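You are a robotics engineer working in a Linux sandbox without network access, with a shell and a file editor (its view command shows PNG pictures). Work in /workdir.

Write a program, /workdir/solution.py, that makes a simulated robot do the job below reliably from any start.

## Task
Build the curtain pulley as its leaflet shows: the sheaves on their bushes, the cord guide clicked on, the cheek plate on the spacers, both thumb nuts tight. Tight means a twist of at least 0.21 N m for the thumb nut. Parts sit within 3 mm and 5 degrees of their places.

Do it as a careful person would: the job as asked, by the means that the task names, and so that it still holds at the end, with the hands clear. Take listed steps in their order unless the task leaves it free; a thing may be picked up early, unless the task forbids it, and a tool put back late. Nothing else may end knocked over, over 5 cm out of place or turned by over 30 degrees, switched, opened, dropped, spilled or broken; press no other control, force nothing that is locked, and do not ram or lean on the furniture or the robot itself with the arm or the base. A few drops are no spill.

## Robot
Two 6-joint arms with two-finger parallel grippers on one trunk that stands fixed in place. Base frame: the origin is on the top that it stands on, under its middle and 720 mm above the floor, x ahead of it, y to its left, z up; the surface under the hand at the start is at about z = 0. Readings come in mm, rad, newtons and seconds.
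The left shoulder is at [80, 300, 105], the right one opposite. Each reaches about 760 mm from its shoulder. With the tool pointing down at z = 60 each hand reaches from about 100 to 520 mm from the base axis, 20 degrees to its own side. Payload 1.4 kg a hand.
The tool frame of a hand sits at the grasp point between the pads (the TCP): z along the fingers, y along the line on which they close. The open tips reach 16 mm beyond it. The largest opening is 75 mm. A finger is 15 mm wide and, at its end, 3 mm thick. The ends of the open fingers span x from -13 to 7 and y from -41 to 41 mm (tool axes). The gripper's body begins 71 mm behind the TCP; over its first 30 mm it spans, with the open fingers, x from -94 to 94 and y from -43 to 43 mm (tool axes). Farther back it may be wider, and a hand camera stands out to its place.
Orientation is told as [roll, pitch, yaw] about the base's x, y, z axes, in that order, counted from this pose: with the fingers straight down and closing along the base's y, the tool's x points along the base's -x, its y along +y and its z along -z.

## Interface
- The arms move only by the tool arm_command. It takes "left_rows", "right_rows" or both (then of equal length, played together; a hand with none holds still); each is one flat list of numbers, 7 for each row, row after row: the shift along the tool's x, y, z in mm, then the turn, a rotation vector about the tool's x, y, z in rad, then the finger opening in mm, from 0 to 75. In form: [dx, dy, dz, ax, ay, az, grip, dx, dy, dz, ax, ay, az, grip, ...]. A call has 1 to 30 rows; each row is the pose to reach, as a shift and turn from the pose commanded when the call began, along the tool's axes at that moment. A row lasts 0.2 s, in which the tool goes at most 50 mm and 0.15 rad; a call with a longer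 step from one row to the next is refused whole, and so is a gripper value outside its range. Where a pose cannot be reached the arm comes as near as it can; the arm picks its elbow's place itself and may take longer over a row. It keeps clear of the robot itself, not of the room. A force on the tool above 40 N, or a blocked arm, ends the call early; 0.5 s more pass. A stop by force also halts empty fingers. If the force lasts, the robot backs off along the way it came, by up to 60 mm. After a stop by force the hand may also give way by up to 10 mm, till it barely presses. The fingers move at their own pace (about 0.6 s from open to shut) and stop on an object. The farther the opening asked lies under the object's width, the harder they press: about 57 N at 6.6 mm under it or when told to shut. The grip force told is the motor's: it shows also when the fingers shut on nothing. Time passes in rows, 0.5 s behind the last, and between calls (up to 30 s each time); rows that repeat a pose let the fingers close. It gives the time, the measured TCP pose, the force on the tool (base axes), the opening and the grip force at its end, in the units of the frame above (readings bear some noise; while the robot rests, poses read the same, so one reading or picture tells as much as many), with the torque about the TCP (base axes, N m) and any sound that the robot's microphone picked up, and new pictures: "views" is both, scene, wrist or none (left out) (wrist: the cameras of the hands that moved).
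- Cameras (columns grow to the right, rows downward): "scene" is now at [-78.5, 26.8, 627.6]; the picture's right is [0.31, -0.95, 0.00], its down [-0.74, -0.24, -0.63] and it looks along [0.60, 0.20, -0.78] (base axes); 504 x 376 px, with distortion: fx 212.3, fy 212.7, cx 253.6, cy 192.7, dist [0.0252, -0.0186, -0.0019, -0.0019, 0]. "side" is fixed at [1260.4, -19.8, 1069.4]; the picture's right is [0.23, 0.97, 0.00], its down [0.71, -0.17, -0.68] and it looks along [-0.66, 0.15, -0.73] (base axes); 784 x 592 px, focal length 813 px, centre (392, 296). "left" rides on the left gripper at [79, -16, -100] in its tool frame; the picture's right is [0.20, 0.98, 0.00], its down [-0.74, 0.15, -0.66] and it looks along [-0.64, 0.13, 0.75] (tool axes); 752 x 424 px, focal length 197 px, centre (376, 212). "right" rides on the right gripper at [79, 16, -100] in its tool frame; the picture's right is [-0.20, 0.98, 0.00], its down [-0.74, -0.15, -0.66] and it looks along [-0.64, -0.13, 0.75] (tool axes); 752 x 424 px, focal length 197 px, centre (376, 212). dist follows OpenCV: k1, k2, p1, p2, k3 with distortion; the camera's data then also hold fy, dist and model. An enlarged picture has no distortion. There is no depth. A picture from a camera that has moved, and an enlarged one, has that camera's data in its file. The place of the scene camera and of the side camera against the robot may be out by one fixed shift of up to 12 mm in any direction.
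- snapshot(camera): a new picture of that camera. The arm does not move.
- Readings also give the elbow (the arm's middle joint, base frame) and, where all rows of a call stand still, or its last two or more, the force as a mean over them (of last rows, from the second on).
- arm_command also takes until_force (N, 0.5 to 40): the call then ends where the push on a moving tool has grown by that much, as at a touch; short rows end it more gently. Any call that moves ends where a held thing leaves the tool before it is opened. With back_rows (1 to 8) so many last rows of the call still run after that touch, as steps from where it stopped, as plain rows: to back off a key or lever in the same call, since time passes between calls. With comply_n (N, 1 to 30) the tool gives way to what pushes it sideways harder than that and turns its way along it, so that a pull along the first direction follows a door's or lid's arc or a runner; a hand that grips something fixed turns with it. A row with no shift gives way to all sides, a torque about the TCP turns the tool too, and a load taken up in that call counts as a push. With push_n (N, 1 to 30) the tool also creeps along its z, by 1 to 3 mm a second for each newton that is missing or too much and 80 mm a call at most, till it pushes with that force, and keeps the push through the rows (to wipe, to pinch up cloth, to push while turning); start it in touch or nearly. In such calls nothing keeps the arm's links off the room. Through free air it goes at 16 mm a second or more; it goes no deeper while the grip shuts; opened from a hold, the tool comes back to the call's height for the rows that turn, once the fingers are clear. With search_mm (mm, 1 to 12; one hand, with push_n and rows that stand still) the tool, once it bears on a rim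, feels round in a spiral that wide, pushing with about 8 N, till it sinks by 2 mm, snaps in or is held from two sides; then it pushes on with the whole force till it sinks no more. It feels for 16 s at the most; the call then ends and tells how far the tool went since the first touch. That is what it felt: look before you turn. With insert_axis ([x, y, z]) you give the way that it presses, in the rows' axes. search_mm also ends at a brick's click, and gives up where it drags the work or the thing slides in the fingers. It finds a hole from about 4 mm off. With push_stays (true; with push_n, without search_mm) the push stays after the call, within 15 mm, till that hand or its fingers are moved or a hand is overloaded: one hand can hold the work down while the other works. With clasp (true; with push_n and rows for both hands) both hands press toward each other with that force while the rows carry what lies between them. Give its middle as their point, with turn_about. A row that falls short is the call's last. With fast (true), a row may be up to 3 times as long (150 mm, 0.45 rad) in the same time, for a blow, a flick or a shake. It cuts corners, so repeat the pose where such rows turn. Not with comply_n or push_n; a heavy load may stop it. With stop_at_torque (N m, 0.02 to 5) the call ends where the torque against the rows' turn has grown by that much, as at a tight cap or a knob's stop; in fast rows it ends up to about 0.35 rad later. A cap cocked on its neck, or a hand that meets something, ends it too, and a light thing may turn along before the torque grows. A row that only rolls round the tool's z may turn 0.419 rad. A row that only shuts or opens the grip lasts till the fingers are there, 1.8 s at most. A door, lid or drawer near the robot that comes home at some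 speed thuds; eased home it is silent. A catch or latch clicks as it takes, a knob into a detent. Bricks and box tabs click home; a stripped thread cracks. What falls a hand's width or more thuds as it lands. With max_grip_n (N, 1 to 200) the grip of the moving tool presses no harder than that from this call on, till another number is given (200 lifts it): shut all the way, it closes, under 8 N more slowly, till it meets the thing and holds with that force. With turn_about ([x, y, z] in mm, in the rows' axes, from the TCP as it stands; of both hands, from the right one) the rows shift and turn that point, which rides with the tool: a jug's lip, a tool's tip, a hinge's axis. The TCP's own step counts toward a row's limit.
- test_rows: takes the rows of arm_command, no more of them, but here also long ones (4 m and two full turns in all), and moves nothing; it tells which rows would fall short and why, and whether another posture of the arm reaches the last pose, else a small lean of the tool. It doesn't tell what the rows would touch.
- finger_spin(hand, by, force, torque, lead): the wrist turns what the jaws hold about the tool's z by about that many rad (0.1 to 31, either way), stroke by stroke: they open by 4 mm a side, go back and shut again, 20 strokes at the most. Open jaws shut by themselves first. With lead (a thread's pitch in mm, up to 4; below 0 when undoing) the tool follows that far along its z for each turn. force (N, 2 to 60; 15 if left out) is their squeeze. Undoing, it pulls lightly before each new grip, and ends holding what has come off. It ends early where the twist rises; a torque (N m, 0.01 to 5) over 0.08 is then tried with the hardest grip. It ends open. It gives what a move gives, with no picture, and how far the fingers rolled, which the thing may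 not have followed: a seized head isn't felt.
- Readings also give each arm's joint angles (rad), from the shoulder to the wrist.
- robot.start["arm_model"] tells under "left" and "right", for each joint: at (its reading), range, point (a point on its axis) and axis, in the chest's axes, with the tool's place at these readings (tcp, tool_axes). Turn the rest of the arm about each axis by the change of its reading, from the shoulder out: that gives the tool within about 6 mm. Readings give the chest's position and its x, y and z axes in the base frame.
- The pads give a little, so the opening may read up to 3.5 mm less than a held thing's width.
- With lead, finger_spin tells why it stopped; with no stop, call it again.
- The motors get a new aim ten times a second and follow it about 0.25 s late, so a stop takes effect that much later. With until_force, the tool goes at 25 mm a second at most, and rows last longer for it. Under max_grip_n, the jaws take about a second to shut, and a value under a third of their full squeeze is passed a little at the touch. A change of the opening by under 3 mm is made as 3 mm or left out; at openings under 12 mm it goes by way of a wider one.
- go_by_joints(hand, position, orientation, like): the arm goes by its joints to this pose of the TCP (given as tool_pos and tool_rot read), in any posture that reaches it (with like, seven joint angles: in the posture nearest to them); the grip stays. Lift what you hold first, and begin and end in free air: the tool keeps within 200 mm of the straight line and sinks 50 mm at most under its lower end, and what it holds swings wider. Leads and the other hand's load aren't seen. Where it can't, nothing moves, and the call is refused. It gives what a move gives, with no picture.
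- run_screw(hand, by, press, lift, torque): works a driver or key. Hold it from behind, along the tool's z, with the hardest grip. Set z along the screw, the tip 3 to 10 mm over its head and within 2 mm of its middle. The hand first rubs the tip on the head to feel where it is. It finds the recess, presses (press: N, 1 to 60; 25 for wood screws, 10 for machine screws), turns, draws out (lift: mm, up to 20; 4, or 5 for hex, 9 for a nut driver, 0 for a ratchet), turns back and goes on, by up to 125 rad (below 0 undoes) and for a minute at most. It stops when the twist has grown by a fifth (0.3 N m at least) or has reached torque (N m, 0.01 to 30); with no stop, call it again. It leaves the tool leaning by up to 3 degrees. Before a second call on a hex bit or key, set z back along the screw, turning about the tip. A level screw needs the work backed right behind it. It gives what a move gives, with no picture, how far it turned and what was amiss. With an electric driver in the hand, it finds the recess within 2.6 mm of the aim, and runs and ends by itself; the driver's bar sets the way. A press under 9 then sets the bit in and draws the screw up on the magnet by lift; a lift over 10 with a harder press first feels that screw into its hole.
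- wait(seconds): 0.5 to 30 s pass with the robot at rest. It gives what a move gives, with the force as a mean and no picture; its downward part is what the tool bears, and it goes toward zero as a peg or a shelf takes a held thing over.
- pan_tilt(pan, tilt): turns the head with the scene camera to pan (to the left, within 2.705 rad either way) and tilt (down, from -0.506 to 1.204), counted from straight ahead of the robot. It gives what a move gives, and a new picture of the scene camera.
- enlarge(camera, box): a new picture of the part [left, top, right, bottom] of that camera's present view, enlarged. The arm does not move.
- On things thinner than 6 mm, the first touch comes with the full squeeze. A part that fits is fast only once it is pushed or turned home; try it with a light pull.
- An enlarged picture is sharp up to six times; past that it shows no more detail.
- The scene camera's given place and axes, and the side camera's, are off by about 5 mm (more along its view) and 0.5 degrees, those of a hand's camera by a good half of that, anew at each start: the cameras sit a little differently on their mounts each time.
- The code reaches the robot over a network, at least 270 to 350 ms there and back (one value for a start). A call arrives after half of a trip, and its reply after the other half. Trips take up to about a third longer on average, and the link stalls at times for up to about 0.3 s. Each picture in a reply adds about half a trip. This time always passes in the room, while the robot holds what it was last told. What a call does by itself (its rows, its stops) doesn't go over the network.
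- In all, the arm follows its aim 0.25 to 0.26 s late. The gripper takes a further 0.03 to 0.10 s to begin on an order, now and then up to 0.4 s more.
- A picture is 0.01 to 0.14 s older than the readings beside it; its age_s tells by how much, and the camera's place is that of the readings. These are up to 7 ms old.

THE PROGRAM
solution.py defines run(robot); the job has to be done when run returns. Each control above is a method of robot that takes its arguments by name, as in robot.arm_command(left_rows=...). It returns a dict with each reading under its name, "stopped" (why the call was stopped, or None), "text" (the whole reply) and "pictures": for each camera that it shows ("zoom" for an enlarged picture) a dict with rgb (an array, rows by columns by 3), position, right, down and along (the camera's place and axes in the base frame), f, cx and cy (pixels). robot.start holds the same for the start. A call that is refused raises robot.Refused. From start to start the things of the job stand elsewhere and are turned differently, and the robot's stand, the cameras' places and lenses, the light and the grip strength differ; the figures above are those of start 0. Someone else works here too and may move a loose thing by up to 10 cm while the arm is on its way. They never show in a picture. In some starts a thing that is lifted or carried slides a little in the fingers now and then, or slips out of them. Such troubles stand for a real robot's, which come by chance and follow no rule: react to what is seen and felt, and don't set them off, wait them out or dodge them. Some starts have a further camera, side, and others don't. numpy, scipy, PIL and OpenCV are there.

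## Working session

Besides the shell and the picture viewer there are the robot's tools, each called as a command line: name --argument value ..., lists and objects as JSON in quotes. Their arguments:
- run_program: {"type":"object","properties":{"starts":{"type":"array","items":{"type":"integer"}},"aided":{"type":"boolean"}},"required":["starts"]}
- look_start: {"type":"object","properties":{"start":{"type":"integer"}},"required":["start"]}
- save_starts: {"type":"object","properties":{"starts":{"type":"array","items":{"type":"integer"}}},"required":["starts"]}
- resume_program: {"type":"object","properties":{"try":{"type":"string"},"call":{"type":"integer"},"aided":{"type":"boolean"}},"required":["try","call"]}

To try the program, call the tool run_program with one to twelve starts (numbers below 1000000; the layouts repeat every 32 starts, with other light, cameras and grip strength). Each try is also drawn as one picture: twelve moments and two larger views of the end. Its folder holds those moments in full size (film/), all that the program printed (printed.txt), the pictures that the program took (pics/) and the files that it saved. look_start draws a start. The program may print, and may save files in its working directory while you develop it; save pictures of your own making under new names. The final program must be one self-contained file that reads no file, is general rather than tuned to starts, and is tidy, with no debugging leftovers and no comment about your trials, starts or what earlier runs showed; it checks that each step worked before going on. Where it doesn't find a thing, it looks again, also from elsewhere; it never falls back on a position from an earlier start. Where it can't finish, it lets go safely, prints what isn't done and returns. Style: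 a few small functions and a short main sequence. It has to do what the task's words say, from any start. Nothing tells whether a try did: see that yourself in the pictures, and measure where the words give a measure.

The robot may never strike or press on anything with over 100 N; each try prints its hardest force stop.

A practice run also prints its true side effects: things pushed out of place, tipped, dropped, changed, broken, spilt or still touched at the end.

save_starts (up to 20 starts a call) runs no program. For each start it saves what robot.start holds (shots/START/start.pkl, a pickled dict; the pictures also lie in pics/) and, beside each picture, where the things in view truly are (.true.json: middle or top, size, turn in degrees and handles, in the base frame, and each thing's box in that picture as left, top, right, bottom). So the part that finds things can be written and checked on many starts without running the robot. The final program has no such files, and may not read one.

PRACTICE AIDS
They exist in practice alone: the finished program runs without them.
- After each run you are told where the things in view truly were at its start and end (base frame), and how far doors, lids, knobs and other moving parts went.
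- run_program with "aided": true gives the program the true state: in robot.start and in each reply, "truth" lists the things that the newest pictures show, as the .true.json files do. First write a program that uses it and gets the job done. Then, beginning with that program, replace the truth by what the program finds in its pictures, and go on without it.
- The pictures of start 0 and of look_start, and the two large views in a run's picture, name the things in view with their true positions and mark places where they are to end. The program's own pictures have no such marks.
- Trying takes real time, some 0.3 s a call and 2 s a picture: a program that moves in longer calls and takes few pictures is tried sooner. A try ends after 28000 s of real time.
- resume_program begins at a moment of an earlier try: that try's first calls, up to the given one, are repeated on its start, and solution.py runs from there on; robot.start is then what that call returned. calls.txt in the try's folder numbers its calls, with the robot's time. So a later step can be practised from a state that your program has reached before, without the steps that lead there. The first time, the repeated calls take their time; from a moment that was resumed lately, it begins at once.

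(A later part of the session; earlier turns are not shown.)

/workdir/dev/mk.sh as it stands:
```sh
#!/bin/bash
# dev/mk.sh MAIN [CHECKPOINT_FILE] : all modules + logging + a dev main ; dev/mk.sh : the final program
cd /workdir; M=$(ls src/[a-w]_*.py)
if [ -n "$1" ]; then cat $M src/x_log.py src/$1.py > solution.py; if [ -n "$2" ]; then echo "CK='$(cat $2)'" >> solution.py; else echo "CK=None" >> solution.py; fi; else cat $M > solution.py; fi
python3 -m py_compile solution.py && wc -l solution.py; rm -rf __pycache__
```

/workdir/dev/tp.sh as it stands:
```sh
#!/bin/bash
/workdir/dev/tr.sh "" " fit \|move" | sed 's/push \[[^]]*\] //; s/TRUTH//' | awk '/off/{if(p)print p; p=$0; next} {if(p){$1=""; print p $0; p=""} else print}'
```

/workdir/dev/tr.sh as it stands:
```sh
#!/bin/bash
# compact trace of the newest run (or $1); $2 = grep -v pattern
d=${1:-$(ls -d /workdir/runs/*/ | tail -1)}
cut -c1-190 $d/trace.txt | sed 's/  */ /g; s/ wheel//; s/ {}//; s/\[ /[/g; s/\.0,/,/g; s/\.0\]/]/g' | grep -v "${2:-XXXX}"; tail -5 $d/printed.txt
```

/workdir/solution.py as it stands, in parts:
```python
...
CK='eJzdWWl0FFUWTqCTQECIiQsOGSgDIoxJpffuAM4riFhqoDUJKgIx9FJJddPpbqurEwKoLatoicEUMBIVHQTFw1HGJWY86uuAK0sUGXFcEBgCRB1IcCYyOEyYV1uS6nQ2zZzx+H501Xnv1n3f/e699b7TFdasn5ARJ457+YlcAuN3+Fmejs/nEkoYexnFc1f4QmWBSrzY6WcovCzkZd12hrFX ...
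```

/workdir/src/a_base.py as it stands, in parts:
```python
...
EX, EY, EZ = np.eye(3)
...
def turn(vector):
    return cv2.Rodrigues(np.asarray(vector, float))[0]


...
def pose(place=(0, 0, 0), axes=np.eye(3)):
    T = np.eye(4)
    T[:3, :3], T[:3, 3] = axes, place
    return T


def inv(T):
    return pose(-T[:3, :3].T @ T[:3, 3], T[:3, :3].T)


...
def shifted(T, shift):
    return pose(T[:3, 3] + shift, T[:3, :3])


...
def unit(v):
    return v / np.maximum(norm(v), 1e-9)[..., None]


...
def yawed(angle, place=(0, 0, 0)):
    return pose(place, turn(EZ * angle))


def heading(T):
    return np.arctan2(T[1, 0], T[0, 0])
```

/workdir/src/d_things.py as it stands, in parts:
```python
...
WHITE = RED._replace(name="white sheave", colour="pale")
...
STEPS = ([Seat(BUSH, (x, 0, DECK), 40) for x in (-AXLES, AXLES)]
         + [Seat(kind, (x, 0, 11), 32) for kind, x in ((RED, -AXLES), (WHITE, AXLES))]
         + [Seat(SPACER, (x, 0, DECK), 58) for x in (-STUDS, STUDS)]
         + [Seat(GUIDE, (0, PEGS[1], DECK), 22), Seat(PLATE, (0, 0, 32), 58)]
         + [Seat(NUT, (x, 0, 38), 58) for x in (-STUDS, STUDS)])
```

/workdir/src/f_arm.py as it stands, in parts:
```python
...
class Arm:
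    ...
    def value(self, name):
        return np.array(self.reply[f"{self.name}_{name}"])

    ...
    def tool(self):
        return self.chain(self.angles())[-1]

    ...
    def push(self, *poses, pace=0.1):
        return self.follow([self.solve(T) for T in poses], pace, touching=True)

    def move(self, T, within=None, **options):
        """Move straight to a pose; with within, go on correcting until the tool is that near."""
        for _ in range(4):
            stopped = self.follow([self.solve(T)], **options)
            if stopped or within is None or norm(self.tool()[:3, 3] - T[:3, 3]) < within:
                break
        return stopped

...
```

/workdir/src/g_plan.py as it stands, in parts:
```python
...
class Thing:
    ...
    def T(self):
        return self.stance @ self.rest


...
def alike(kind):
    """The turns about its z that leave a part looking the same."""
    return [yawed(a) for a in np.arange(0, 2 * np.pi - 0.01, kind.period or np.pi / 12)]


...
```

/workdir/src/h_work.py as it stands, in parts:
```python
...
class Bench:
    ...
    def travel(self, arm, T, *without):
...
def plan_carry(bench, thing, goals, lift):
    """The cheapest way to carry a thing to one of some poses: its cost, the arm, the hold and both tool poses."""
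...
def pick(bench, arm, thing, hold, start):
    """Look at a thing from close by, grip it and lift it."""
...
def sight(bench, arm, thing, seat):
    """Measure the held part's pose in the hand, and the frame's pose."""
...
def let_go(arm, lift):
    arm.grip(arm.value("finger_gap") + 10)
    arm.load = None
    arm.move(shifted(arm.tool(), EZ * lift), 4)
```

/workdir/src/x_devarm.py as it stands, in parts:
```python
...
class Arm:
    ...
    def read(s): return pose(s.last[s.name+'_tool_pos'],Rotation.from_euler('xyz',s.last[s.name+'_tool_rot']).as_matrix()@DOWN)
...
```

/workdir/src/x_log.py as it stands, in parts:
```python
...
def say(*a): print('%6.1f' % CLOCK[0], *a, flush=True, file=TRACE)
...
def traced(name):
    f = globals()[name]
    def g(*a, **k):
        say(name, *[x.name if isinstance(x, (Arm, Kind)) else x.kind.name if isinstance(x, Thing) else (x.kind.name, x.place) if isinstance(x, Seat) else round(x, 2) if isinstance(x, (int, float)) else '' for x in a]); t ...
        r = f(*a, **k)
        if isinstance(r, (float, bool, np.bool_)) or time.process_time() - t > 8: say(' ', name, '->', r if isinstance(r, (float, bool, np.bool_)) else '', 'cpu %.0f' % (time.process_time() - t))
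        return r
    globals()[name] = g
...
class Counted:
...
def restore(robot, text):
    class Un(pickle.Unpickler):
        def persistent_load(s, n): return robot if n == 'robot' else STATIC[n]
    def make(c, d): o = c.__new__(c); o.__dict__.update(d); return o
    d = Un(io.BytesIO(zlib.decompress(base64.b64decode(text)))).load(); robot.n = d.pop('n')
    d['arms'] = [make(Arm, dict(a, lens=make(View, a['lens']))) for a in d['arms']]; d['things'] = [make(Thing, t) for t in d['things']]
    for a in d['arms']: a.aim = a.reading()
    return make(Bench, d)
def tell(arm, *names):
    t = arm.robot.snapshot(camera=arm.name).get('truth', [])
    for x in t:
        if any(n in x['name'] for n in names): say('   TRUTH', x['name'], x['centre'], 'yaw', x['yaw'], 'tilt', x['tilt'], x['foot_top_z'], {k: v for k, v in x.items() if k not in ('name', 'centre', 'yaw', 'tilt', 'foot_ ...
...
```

```bash
cd /workdir && dev/tp.sh | sed 's/^ [0-9.]* //; s/off \[[^]]*\] \[[^]]*\] //; s/\(red\|white\) sheave //'
```

```text
plan 3.765851249346841
pick right 
grip 56.0 53.3
F [-2.1 -3.2 -1. ] [361, 11, 39] yaw -120.0 tilt 1 [29, 49]
F [0.6 0.7 3. ] [361, 11, 38] yaw -120.0 tilt 1 [29, 48]
seen [0.67 -0.76 18.2 -0.49 -0.41 -0.07] read [0.75 -0.57 -2.94 -0.56 -0.34 -0.03]
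F [2.9 4. 1.2] [361, 11, 38] yaw -120.0 tilt 1 [29, 48]
seen [0.73 -0.7 17.92 -0.49 -0.41 -0.22] read [0.61 -1.15 -3.03 -0.56 -0.34 -0.21]
F [0.3 1.2 0.5] [360, 11, 38] yaw -120.0 tilt 1 [28, 48]
seen [0.77 -0.4 17.92 -1.05 -0.47 -0.3 ] read [0.7 -0.73 -3.33 -0.99 -0.38 -0.39]
F [-2.9 -2.1 -0.8] [361, 11, 38] yaw -120.0 tilt 1 [28, 48]
seen [0.81 -0.58 17.69 -0.96 -0.78 -0.17] read [0.77 -0.94 -3.63 -0.93 -0.66 -0.15]
F [-0.7 -1.9 0.1] [361, 11, 38] yaw -120.0 tilt 1 [28, 47]
seen [0.95 -0.65 17.46 -0.73 -0.83 -0.05] read [1.09 -0. -3.92 -0.75 -0.7 -0.06]
F [1.2 0.8 2.2] [361, 11, 37] yaw -120.0 tilt 1 [28, 47]
seen [0.87 -0.86 17.27 -0.49 -0.41 -0.02] read [1.03 -0.04 -3.94 -0.56 -0.34 -0.03]
F [1.4 0.7 1.9] [361, 11, 37] yaw -120.0 tilt 1 [28, 47]
seen [0.67 -0.77 17.03 -0.53 -0.53 -0.06] read [0.82 -0.06 -4.12 -0.55 -0.4 -0.03]
F [0.4 0.3 2.2] [360, 12, 37] yaw -120.0 tilt 1 [28, 47]
seen [0.69 -0.17 17.14 -0.94 -0.24 -0.24] read [0.73 -0.29 -4.22 -0.94 -0.15 -0.39]
F [-1.8 -2.5 0.1] [361, 11, 37] yaw -120.0 tilt 1 [27, 47]
seen [0.65 -0.6 17.09 -0.83 -0.66 -0.12] read [0.74 -0.31 -4.37 -0.82 -0.54 -0.19]
F [3.7 5.1 0.4] let_go right 40
 [361, 11, 37] yaw -120.0 tilt 1 [28, 47]
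plan 4.5694146974726895
pick left 
grip 55.8 52.3
F [1.2 -0.8 1.4] [359, -71, 38] yaw -60.0 tilt 1 [28, 48]
F [3.8 -4.4 3.8] [360, -71, 37] yaw -60.0 tilt 1 [28, 47]
seen [0.36 -0.27 17.16 -0.26 -0.68 -0.28] read [0.3 -0.38 -3.79 -0.25 -0.45 -0.33]
F [3.9 -4.4 2.9] [360, -71, 37] yaw -60.0 tilt 1 [28, 46]
seen [0.21 -0.34 16.93 -0.34 -0.7 -0.32] read [0.14 -0.86 -3.8 -0.2 -0.45 -0.44]
F [4.2 -4.9 4. ] [360, -71, 37] yaw -60.0 tilt 1 [28, 46]
seen [0.31 -0.26 16.84 -0.24 -0.78 -0.3 ] read [0.12 -0.51 -3.89 -0.25 -0.45 -0.33]
F [1.8 -1.8 2.8] [360, -71, 37] yaw -60.0 tilt 1 [28, 46]
seen [0.35 -0.25 16.77 -0.26 -0.7 -0.27] read [0. 0.74 -4.56 -0.25 -0.45 -0.22]
F [0.8 -1.2 2.7] [360, -71, 37] yaw -60.0 tilt 1 [27, 46]
seen [0.49 -0.32 16.62 -0.35 -0.81 -0.31] read [0.14 0.77 -4.76 -0.31 -0.45 -0.23]
F [3.6 -4.3 3.5] [360, -71, 37] yaw -60.0 tilt 1 [27, 46]
seen [0.38 -0.25 16.51 -0.25 -0.76 -0.3 ] read [0.41 -0.63 -4.47 -0.2 -0.56 -0.33]
F [2.5 -3.3 3. ] [360, -71, 37] yaw -60.0 tilt 1 [27, 46]
seen [0.37 -0.21 16.45 -0.31 -0.88 -0.3 ] read [0.27 0.88 -4.52 -0.19 -0.68 -0.27]
F [2.6 -3.6 3.1] [360, -71, 37] yaw -60.0 tilt 1 [27, 46]
seen [0.35 -0.23 16.37 -0.22 -0.74 -0.31] read [0.23 0.87 -4.44 -0.25 -0.57 -0.22]
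F [2.1 -1.5 2.7] [360, -71, 36] yaw -60.0 tilt 1 [27, 46]
seen [0.31 -0.27 16.33 -0.36 -0.61 -0.3 ] read [0.22 0.93 -4.67 -0.31 -0.4 -0.29]
F [3.8 -4.5 1.6] let_go left 40
 [360, -71, 36] yaw -60.0 tilt 1 [27, 46]
```

```bash
cd /workdir && cat > src/x_t1.py <<'E'
for n in ('tune','pick','insert','press','let_go','feel'): traced(n)
def run(robot):
    robot=Counted(robot); bench=restore(robot,CK); rng=np.random.default_rng(3)
    for seat in STEPS[2:4]:
        goals=[bench.frame@pose(seat.place)@S for S in alike(seat.kind)]
        plans=[(plan_carry(bench,t,goals,seat.entry-seat.place[2]+16),t) for t in bench.things if t.kind is seat.kind and not t.seat]
        (cost,arm,hold,start,end),thing=min(plans,key=lambda p:p[0][0]); say('plan',seat.kind.name,cost)
        pick(bench,arm,thing,hold,start)
        local = inv(bench.frame) @ end @ arm.load[1]; local=yawed(heading(local),seat.place); drop=21
        bench.travel(arm, bench.frame @ shifted(local, EZ * (drop + 16)) @ inv(arm.load[1]), thing)
        def seen(tag):
            F=sight(bench,arm,thing,seat); D=inv(F@pose(seat.place))@arm.tool()@arm.load[1]
            say(tag,'seen',D[:3,3].round(2),'tilt',np.degrees(D[:2,2]).round(1),'F',arm.value('contact_force')); return F@shifted(local,EZ*drop),D[2,3]-drop
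        rim,z=seen('start'); H=inv(arm.load[1]); say('tool axes in frame',(inv(bench.frame)@arm.tool())[:2,:2].T.round(2).tolist())
        for k in range(8):
            arm.move(shifted(rim,EZ*3)@H,1.0); rim,z=seen('above')
            arm.push(shifted(rim,EZ*2)@H,shifted(rim,-EZ*9)@H); rim,z=seen('peck')
            if z<-2.5: break
            arm.push(shifted(rim,EZ*4)@H)
        ax=bench.frame[:3,:3].T
        for name,d in (('+x',ax[0]),('-x',-ax[0]),('+y',ax[1]),('-y',-ax[1])):
            arm.push(shifted(rim,EZ*z+d*7)@H); seen(name)
        for dz in (-14,-20,-26,-32):
            arm.push(shifted(rim,EZ*dz)@H); seen('down%d'%dz)
        tell(arm,seat.kind.name,'bush')
        z=(arm.tool()@inv(H))[2,3]-rim[2,3]
        for name,d in (('+x',ax[0]),('-x',-ax[0]),('+y',ax[1]),('-y',-ax[1])):
            arm.push(shifted(rim,EZ*z+d*7)@H); seen(name)
        arm.push(arm.tool()); let_go(arm,40); tell(arm,seat.kind.name)
        thing.seat,thing.stance,thing.rest=seat,bench.frame,pose(seat.place)
E
dev/mk.sh x_t1 runs/014_start1/ck_117*
```

```text
1053 solution.py
```

resume_program --try "014_start1" --call 117 --aided true

```text
start 1: the program ran to its end; ended at 364 s after 137 calls; force stops 0; side effects: none; picture: runs/022_start1/film.png
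truly, at the start (base frame, mm): bronze bush middle [400.0, -181.0, 12.0], turned -150.0 degrees; red sheave wheel middle [491.0, -238.0, 9.0], turned -179.0 degrees; spacer sleeve middle [252.0, 368.0, 12.0], turned 77.0 degrees; bronze bush middle [208.0, -73.0, 12.0], turned -90.0 degrees; white sheave wheel middle [329.0, 215.0, 9.0], turned -19.0 degrees; spacer sleeve middle [256.0, 43.0, 12.0], turned 79.0 degrees; cheek plate middle [473.0, 244.0, 19.0], turned -71.0 degrees; thumb nut middle [311.0, 296.0, 9.0], turned 111.0 degrees; thumb nut middle [496.0, -115.0, 9.0], turned 20.0 degrees; cord guide middle [246.0, -288.0, 9.0], turned 141.0 degrees; batten rest middle [473.0, 244.0, 8.0], turned -71.0 degrees; pulley frame middle [359.0, -30.0, 29.0], turned -90.0 degrees; curtain pulley leaflet middle [640.0, 9.0, 133.0], turned -90.0 degrees
truly, at the end (base frame, mm): bronze bush middle [360.0, -71.0, 20.0], turned -30.0 degrees; red sheave wheel middle [359.0, 11.0, 35.0], turned -120.0 degrees; spacer sleeve middle [252.0, 368.0, 12.0], turned 77.0 degrees; bronze bush middle [360.0, 11.0, 20.0], turned -166.0 degrees; white sheave wheel middle [360.0, -71.0, 31.0], turned -59.0 degrees; spacer sleeve middle [256.0, 43.0, 12.0], turned 79.0 degrees; cheek plate middle [473.0, 244.0, 19.0], turned -71.0 degrees; thumb nut middle [311.0, 296.0, 9.0], turned 111.0 degrees; thumb nut middle [496.0, -115.0, 9.0], turned 20.0 degrees; cord guide middle [246.0, -288.0, 9.0], turned 141.0 degrees; pulley frame middle [359.0, -30.0, 29.0], turned -90.0 degrees; curtain pulley leaflet middle [640.0, 9.0, 133.0], turned -90.0 degrees; batten rest middle [473.0, 244.0, 8.0], turned -71.0 degrees
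```

```bash
cd /workdir && dev/tr.sh "" " fit \|move\|push" | sed 's/^ [0-9.]* //'
```

```text
plan red sheave 3.765851249346841
pick right red sheave 
grip 55.8 53.0
start seen [0.6 -0.15 38.94] tilt [0.2 -1. ] F [1.8 1.7 0.8]
tool axes in frame [[0.85, -0.49], [-0.5, -0.86]]
above seen [-0.72 0.08 23.8 ] tilt [0. -0.1] F [2.8 2.3 0.5]
peck seen [-0.09 -0.1 15.38] tilt [0.1 0. ] F [-0.5 -0.1 1.5]
+x seen [0.48 -0.09 15.52] tilt [1. -0.1] F [2.1 3.3 0.7]
-x seen [-0.3 -0.16 15.65] tilt [-0.7 0.9] F [-1.4 -2.4 0. ]
+y seen [-0.08 -0.02 15.65] tilt [-0.4 1.2] F [-1.6 -0.1 0.8]
-y seen [0.22 -1.1 15.46] tilt [0.6 -0.2] F [2.9 2.9 -0.1]
down-14 seen [0.04 -0.92 15.32] tilt [0.5 -0.2] F [-2.6 -1.4 2.9]
down-20 seen [0.01 -0.9 15.3 ] tilt [0.6 -0.2] F [-1.1 1.1 4.4]
down-26 seen [-0.04 -0.84 15.17] tilt [0.8 -0.3] F [0.4 0.7 7.9]
down-32 seen [-0.15 -0.75 14.9 ] tilt [1.1 -0.7] F [-0.9 -0.5 9.7]
TRUTH bronze bush [361, -71, 20] yaw -30.0 tilt 0 [8, 32]
TRUTH red sheave [359, 11, 35] yaw -120.0 tilt 1 [25, 45]
TRUTH bronze bush [360, 11, 20] yaw -166.0 tilt 0 [8, 32]
+x seen [0.49 -0.23 17.34] tilt [1.3 -0.5] F [-1.7 -0.4 -1.9]
-x seen [-0.37 -0.21 15.33] tilt [-0.3 0.9] F [0.6 -2.2 1.4]
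+y seen [-0.16 -0.03 15.36] tilt [-0.2 1. ] F [-3.8 -2.1 -1. ]
-y seen [0.06 -0.79 14.96] tilt [0.8 -0.3] F [1.6 1. 0.4]
let_go right 40
TRUTH red sheave [359, 11, 35] yaw -120.0 tilt 1 [25, 45]
plan white sheave 4.5694146974726895
pick left white sheave 
grip 55.8 52.9
start seen [0.73 -0.31 40.84] tilt [0.2 -0.7] F [0.5 -0.6 1.4]
tool axes in frame [[-0.86, -0.49], [-0.5, 0.87]]
above seen [-0.13 0.38 22.75] tilt [-0.1 -0.1] F [0.8 -1.1 -0.5]
peck seen [0.02 -0.35 20.36] tilt [-0.5 -0.2] F [1.5 -2.2 5. ]
above seen [0.1 -0.22 23.05] tilt [-0.3 -0. ] F [0.3 -1.5 0.2]
peck seen [-0.13 -0.38 20.35] tilt [-0.8 -0.5] F [3.1 -3.9 3.1]
above seen [-0.61 0.39 24.38] tilt [-0. -0.] F [-4. 4.2 -2.3]
peck seen [-0.11 0.76 10.16] tilt [0.2 0.1] F [3. -4.4 1. ]
+x seen [0.97 1.29 11.34] tilt [0.7 0.4] F [0.9 -0.4 0.6]
-x seen [0.21 0.93 11.48] tilt [-0.9 -0.7] F [1.1 -2.1 1.4]
+y seen [0.61 1.39 11.34] tilt [0.1 0.6] F [-1.8 1.6 -1. ]
-y seen [0.41 0.56 11.42] tilt [-0.5 -0.8] F [1.4 -1.3 2.1]
down-14 seen [0.49 0.59 11.35] tilt [-0.2 -0.5] F [-1.7 1.1 0.5]
down-20 seen [0.49 0.61 11.37] tilt [-0.4 -0.7] F [-1.4 1.7 3.8]
down-26 seen [0.59 0.82 11.18] tilt [-0.7 -0.8] F [-1. 0.3 6.4]
down-32 seen [0.65 0.85 11.1 ] tilt [-0.7 -0.9] F [1.7 -1. 9.4]
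TRUTH bronze bush [360, -71, 20] yaw -30.0 tilt 0 [8, 32]
TRUTH bronze bush [360, 11, 20] yaw -166.0 tilt 0 [8, 32]
TRUTH white sheave [361, -71, 31] yaw -60.0 tilt 1 [22, 41]
+x seen [1.01 0.98 11.5 ] tilt [0.8 0.4] F [-1.7 2.8 -0.3]
-x seen [0.12 0.91 11.12] tilt [-0.9 -0.6] F [1.2 -3.1 1. ]
+y seen [0.58 1.29 11.46] tilt [0.3 0.6] F [-2.2 2.4 0.3]
-y seen [0.56 0.78 11.13] tilt [-0.4 -0.8] F [2.8 -1.3 1.1]
let_go left 40
TRUTH white sheave [360, -71, 31] yaw -59.0 tilt 1 [22, 41]
```

```bash
cd /workdir && cat > src/x_t1.py <<'E'
for n in ('tune','pick','insert','press','let_go','feel'): traced(n)
def run(robot):
    robot=Counted(robot); bench=restore(robot,CK); rng=np.random.default_rng(3)
    for seat in STEPS[2:4]:
        goals=[bench.frame@pose(seat.place)@S for S in alike(seat.kind)]
        plans=[(plan_carry(bench,t,goals,seat.entry-seat.place[2]+16),t) for t in bench.things if t.kind is seat.kind and not t.seat]
        (cost,arm,hold,start,end),thing=min(plans,key=lambda p:p[0][0]); say('plan',seat.kind.name,cost)
        pick(bench,arm,thing,hold,start)
        local = inv(bench.frame) @ end @ arm.load[1]; local=yawed(heading(local),seat.place); drop=21
        bench.travel(arm, bench.frame @ shifted(local, EZ * (drop + 16)) @ inv(arm.load[1]), thing)
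        def seen(tag):
            F=sight(bench,arm,thing,seat); D=inv(F@pose(seat.place))@arm.tool()@arm.load[1]
            say(tag,'seen',D[:3,3].round(2),'tilt',np.degrees(D[:2,2]).round(1),'F',arm.value('contact_force')); return F@shifted(local,EZ*drop),D[2,3]-drop
        def at(x,z,tilt,u): return pose(rim[:3,3]+u*x+EZ*z,turn(np.cross(EZ,u)*tilt)@rim[:3,:3])@H
        def way(a): return np.array([np.cos(a),np.sin(a),0])
        rim,z=seen('start'); H=inv(arm.load[1])
        u=unit(arm.tool()[:3,1]*(1,1,0))
        arm.move(at(2,3,0.1,u),1.0)
        arm.push(at(2,-6,0.1,u),at(-7,-6,0.1,u),at(-4,-6,0.03,u),at(0,-7,0,u),pace=0.04); _,z=seen('in')
        for k in range(8):
            lead=z-10-k*2
            if seat.kind is WHITE: arm.push(*[at(0,lead,.1,way(a)) for a in np.arange(13)*np.pi/6],at(0,lead,0,u),pace=1)
            else: arm.push(*[at(0,lead,t,way(k*np.pi/4+a)) for a in (0,np.pi/2) for t in (.1,-.1,0)],pace=.3)
            _,z=seen('cycle'); H=inv(arm.load[1])
            if z<-20.3: break
        tell(arm,seat.kind.name,'bush')
        arm.push(arm.tool()); let_go(arm,40); tell(arm,seat.kind.name)
        thing.seat,thing.stance,thing.rest=seat,bench.frame,pose(seat.place)
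E
dev/mk.sh x_t1 runs/014_start1/ck_117*
```

```text
1051 solution.py
```

resume_program --try "014_start1" --call 117 --aided true

```text
start 1: the program crashed; ended at 352 s after 72 calls; force stops 0; side effects: cp sheave2 is still touched; picture: runs/023_start1/film.png
truly, at the start (base frame, mm): bronze bush middle [400.0, -181.0, 12.0], turned -150.0 degrees; red sheave wheel middle [491.0, -238.0, 9.0], turned -179.0 degrees; spacer sleeve middle [252.0, 368.0, 12.0], turned 77.0 degrees; bronze bush middle [208.0, -73.0, 12.0], turned -90.0 degrees; white sheave wheel middle [329.0, 215.0, 9.0], turned -19.0 degrees; spacer sleeve middle [256.0, 43.0, 12.0], turned 79.0 degrees; cheek plate middle [473.0, 244.0, 19.0], turned -71.0 degrees; thumb nut middle [311.0, 296.0, 9.0], turned 111.0 degrees; thumb nut middle [496.0, -115.0, 9.0], turned 20.0 degrees; cord guide middle [246.0, -288.0, 9.0], turned 141.0 degrees; batten rest middle [473.0, 244.0, 8.0], turned -71.0 degrees; pulley frame middle [359.0, -30.0, 29.0], turned -90.0 degrees; curtain pulley leaflet middle [640.0, 9.0, 133.0], turned -90.0 degrees
truly, at the end (base frame, mm): bronze bush middle [360.0, -71.0, 20.0], turned -30.0 degrees; red sheave wheel middle [360.0, 11.0, 24.0], turned -120.0 degrees; spacer sleeve middle [252.0, 368.0, 12.0], turned 77.0 degrees; bronze bush middle [360.0, 11.0, 20.0], turned -167.0 degrees; white sheave wheel middle [363.0, -74.0, 41.0], turned -60.0 degrees; spacer sleeve middle [256.0, 43.0, 12.0], turned 79.0 degrees; cheek plate middle [473.0, 244.0, 19.0], turned -71.0 degrees; thumb nut middle [311.0, 296.0, 9.0], turned 111.0 degrees; thumb nut middle [496.0, -115.0, 9.0], turned 20.0 degrees; cord guide middle [246.0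, -288.0, 9.0], turned 141.0 degrees; pulley frame middle [359.0, -30.0, 29.0], turned -90.0 degrees; curtain pulley leaflet middle [640.0, 9.0, 133.0], turned -90.0 degrees; batten rest middle [473.0, 244.0, 8.0], turned -71.0 degrees
Traceback (most recent call last):
  File "solution.py", line 1046, in run
    _,z=seen('cycle'); H=inv(arm.load[1])
        ~~~~^^^^^^^^^
  File "solution.py", line 1034, in seen
    F=sight(bench,arm,thing,seat); D=inv(F@pose(seat.place))@arm.tool()@arm.load[1]
  File "solution.py", line 858, in sight
    raise Failure("the frame is not where it was")
<run_path>.Failure: the frame is not where it was
```

```bash
cd /workdir && dev/tr.sh "" " fit \|move\|push" | sed 's/^ [0-9.]* //'
```

```text
plan red sheave 3.765851249346841
pick right red sheave 
grip 56.0 52.9
start seen [-1.48 0.65 41.97] tilt [-0. -0.7] F [1.7 2.5 1. ]
in seen [0.49 1.27 19.07] tilt [0.1 -1.1] F [-2.8 -3. -0.4]
cycle seen [-0.51 1.13 16.79] tilt [1.4 -0.6] F [-0.8 -1.3 0.1]
cycle seen [-0.7 0.46 14.75] tilt [1.4 -0.3] F [-0.8 -1. 2.4]
cycle seen [-0.31 0.09 13.74] tilt [1.2 -0.2] F [1.6 1.1 4.5]
cycle seen [-0.17 0.27 12.17] tilt [0.9 -0.7] F [3.4 1.2 5.7]
cycle seen [-0.12 0.99 11.18] tilt [0.2 -1.6] F [0.2 1. 5.7]
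cycle seen [-0.51 1.21 8.72] tilt [0.5 -1.7] F [-4.5 -2.6 4.2]
cycle seen [-0.79 1.04 6.52] tilt [1. -1.7] F [-2.7 -1.7 4.5]
cycle seen [-0.76 0.93 3.8 ] tilt [1. -1.4] F [0. 1.5 6.2]
TRUTH bronze bush [361, -71, 20] yaw -30.0 tilt 0 [8, 32]
TRUTH red sheave [361, 12, 24] yaw -120.0 tilt 2 [14, 34]
TRUTH bronze bush [360, 11, 20] yaw -167.0 tilt 0 [8, 32]
let_go right 40
TRUTH red sheave [360, 11, 24] yaw -120.0 tilt 2 [14, 34]
plan white sheave 4.5694146974726895
pick left white sheave 
grip 55.8 53.1
start seen [1.34 1.78 39.9 ] tilt [0.1 -0.7] F [-2.4 2.9 -0.4]
in seen [0.5 2.73 20.47] tilt [-0.7 0.1] F [1. 0. 3.2]
File "solution.py", line 1034, in seen
  F=sight(bench,arm,thing,seat); D=inv(F@pose(seat.place))@arm.tool()@arm.load[1]
File "solution.py", line 858, in sight
  raise Failure("the frame is not where it was")
<run_path>.Failure: the frame is not where it was
```

```bash
cd /workdir && python3 - <<'E'
s=open('src/x_t1.py').read()
s=s.replace("local=yawed(heading(local),seat.place)","local=yawed(heading(local)+.13,seat.place)")
a=s.index("        rim,z=seen('start')"); b=s.index("        tell(arm,seat.kind.name,'bush')")
s=s[:a]+'''        rim,z=seen('start'); H=inv(arm.load[1])
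        u=unit(arm.tool()[:3,1]*(1,1,0))
        for k in range(3):
            arm.move(shifted(rim,EZ*3)@H,1.0); rim,z=seen('above')
            arm.push(shifted(rim,EZ*2)@H,shifted(rim,-EZ*9)@H); rim,z=seen('peck')
            if z<-2.5: break
            arm.push(shifted(rim,EZ*4)@H)
        else:
            arm.move(at(2,3,0.1,u),1.0)
            arm.push(at(2,-6,0.1,u),at(-7,-6,0.1,u),at(-4,-6,0.03,u),at(0,-7,0,u),pace=0.04); _,z=seen('in')
        arm.push(at(7,z,0,u),at(-7,z,0,u),at(0,z-10,0,u)); _,z=seen('locked')
        fix=np.eye(3)
        for k in range(7):
            lead=z-30-k*4
            def A(R): return pose(rim[:3,3]+EZ*(lead-z),R@fix@rim[:3,:3])@H
            def B(R): return shifted(pose(rim[:3,3],R@fix@rim[:3,:3])@H,EZ*lead)
            if seat.kind is WHITE: arm.push(*[B(turn(EZ*t)) for t in (0,.35,-.35,.35,0)],pace=.7)
            else: arm.push(*[B(turn(np.cross(EZ,u)*t)) for t in (0,.1,-.1,.1,-.1,0)],pace=.5)
            _,z=seen('cycle'); H=inv(arm.load[1]); part=arm.tool()@arm.load[1]; fix=turn(np.cross(part[:3,2],rim[:3,2]))@fix
            if z<-20.6: break
'''+s[b:]
open('src/x_t1.py','w').write(s)
E
dev/mk.sh x_t1 runs/014_start1/ck_117*
```

```text
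1061 solution.py
```

resume_program --try "014_start1" --call 117 --aided true

```text
start 1: the program ran to its end; ended at 396 s after 113 calls; force stops 0; side effects: none; picture: runs/024_start1/film.png
truly, at the start (base frame, mm): bronze bush middle [400.0, -181.0, 12.0], turned -150.0 degrees; red sheave wheel middle [491.0, -238.0, 9.0], turned -179.0 degrees; spacer sleeve middle [252.0, 368.0, 12.0], turned 77.0 degrees; bronze bush middle [208.0, -73.0, 12.0], turned -90.0 degrees; white sheave wheel middle [329.0, 215.0, 9.0], turned -19.0 degrees; spacer sleeve middle [256.0, 43.0, 12.0], turned 79.0 degrees; cheek plate middle [473.0, 244.0, 19.0], turned -71.0 degrees; thumb nut middle [311.0, 296.0, 9.0], turned 111.0 degrees; thumb nut middle [496.0, -115.0, 9.0], turned 20.0 degrees; cord guide middle [246.0, -288.0, 9.0], turned 141.0 degrees; batten rest middle [473.0, 244.0, 8.0], turned -71.0 degrees; pulley frame middle [359.0, -30.0, 29.0], turned -90.0 degrees; curtain pulley leaflet middle [640.0, 9.0, 133.0], turned -90.0 degrees
truly, at the end (base frame, mm): bronze bush middle [360.0, -71.0, 20.0], turned -26.0 degrees; red sheave wheel middle [361.0, 12.0, 20.0], turned -112.0 degrees; spacer sleeve middle [252.0, 368.0, 12.0], turned 77.0 degrees; bronze bush middle [360.0, 11.0, 20.0], turned -166.0 degrees; white sheave wheel middle [360.0, -72.0, 27.0], turned -52.0 degrees; spacer sleeve middle [256.0, 43.0, 12.0], turned 79.0 degrees; cheek plate middle [473.0, 244.0, 19.0], turned -71.0 degrees; thumb nut middle [311.0, 296.0, 9.0], turned 111.0 degrees; thumb nut middle [496.0, -115.0, 9.0], turned 20.0 degrees; cord guide middle [246.0, -288.0, 9.0], turned 141.0 degrees; pulley frame middle [359.0,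 -30.0, 29.0], turned -90.0 degrees; curtain pulley leaflet middle [640.0, 9.0, 133.0], turned -90.0 degrees; batten rest middle [473.0, 244.0, 8.0], turned -71.0 degrees
```

```bash
cd /workdir && dev/tr.sh "" " fit \|move\|push" | sed 's/^ [0-9.]* //'
```

```text
plan red sheave 3.765851249346841
pick right red sheave 
grip 56.0 53.3
start seen [-0.96 -0.73 42.65] tilt [0.3 -1.2] F [0.5 0.2 1.6]
above seen [-1.06 -0.97 24.07] tilt [-0.2 0.1] F [0.4 0. -0.2]
peck seen [-0.42 1.23 17.87] tilt [-0. -0.1] F [1.3 2.1 4.8]
locked seen [-0.07 1.36 16.87] tilt [0.7 0.2] F [1.2 0.1 5.7]
cycle seen [-0.79 1.11 9.26] tilt [1.7 -0.1] F [-1.8 -1.4 8.1]
cycle seen [-0.96 1.08 4.5 ] tilt [0.4 -0.1] F [0. -1.4 11.9]
cycle seen [-1.3 0.29 0.02] tilt [0.6 0.1] F [-2.6 -2.4 11.6]
TRUTH bronze bush [361, -71, 20] yaw -30.0 tilt 0 [8, 32]
TRUTH red sheave [360, 12, 20] yaw -113.0 tilt 0 [11, 29]
TRUTH bronze bush [360, 12, 20] yaw -166.0 tilt 0 [8, 32]
let_go right 40
TRUTH red sheave [361, 12, 20] yaw -112.0 tilt 0 [11, 29]
plan white sheave 4.5694146974726895
pick left white sheave 
grip 56.0 53.0
start seen [1.24 -0.84 39.9 ] tilt [0.2 -0.1] F [-4.1 6.1 -2.2]
above seen [1.97 -0.15 24.7 ] tilt [-1.3 -1.1] F [0.7 -0.1 -1. ]
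peck seen [0.96 -0.43 20.68] tilt [-1.2 -1.2] F [0.6 -0.8 2.8]
above seen [-1.22 1.41 23.42] tilt [-0.7 -0.8] F [-0.7 0.9 -1.1]
peck seen [-0.92 1.2 20.61] tilt [-1.2 -1.2] F [-2.2 4.2 0.8]
above seen [0.88 -0.79 23.5 ] tilt [-0.8 -0.9] F [-1.4 1.1 -1. ]
peck seen [1.01 -0.89 20.66] tilt [-1.1 -1.1] F [1.4 -1.1 4.3]
in seen [0.06 -0.34 17.89] tilt [-1.6 -0.1] F [-1.1 0.8 0.2]
locked seen [0.2 -0.41 17.15] tilt [-1.1 -0.9] F [1.1 -2.5 3.6]
cycle seen [1.04 0.93 12.8 ] tilt [-2.6 -1.5] F [0.5 -1.1 6.9]
cycle seen [1.06 0.87 10.89] tilt [0.3 0.4] F [0.5 0.2 8.8]
cycle seen [1.29 0.84 8.54] tilt [-0.4 0.1] F [-0.1 0.9 9.8]
cycle seen [1.39 0.48 6.46] tilt [-0.2 -0. ] F [0. -0.4 12.9]
cycle seen [1.39 0.5 6.46] tilt [-0.2 -0.1] F [2.1 -1. 13.3]
cycle seen [1.37 0.5 6.47] tilt [-0.1 0.1] F [-1.5 2.2 13.4]
cycle seen [1.39 0.46 6.54] tilt [-0.3 -0.1] F [-2.7 4.1 14.2]
TRUTH bronze bush [360, -72, 20] yaw -26.0 tilt 0 [8, 32]
TRUTH bronze bush [360, 11, 20] yaw -166.0 tilt 0 [8, 32]
TRUTH white sheave [361, -72, 27] yaw -52.0 tilt 0 [17, 36]
let_go left 40
TRUTH white sheave [360, -72, 27] yaw -52.0 tilt 0 [17, 36]
```

```bash
cd /workdir && ls src dev && wc -l src/*.py
```

```text
dev:
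ba.py
build.py
cal1.pkl
cal1.py
cal2.py
cal3.pkl
cal3.py
col.py
env.py
ff.pkl
ff2.pkl
fing2.py
fing3.py
geo2.py
geo3.py
geo4.py
geo5.py
geo6.py
geo_frame.py
layouts.png
layouts.py
load.py
mk.sh
mos.py
s.png
s2.png
sheet.py
t_find.py
t_fing.py
t_kin.py
t_plan.py
tp.sh
tr.sh

src:
a_base.py
b_kin.py
c_vision.py
d_things.py
e_find.py
f_arm.py
g_plan.py
h_work.py
x_collect.py
x_collect2.py
x_collect3.py
x_devarm.py
x_jit.py
x_log.py
x_main1.py
x_stiff.py
x_survey.py
x_t1.py
   59 src/a_base.py
   29 src/b_kin.py
  220 src/c_vision.py
   62 src/d_things.py
   99 src/e_find.py
  119 src/f_arm.py
  123 src/g_plan.py
  194 src/h_work.py
   28 src/x_collect.py
   36 src/x_collect2.py
   21 src/x_collect3.py
   44 src/x_devarm.py
   22 src/x_jit.py
  117 src/x_log.py
   20 src/x_main1.py
   21 src/x_stiff.py
   21 src/x_survey.py
   38 src/x_t1.py
 1273 total
```

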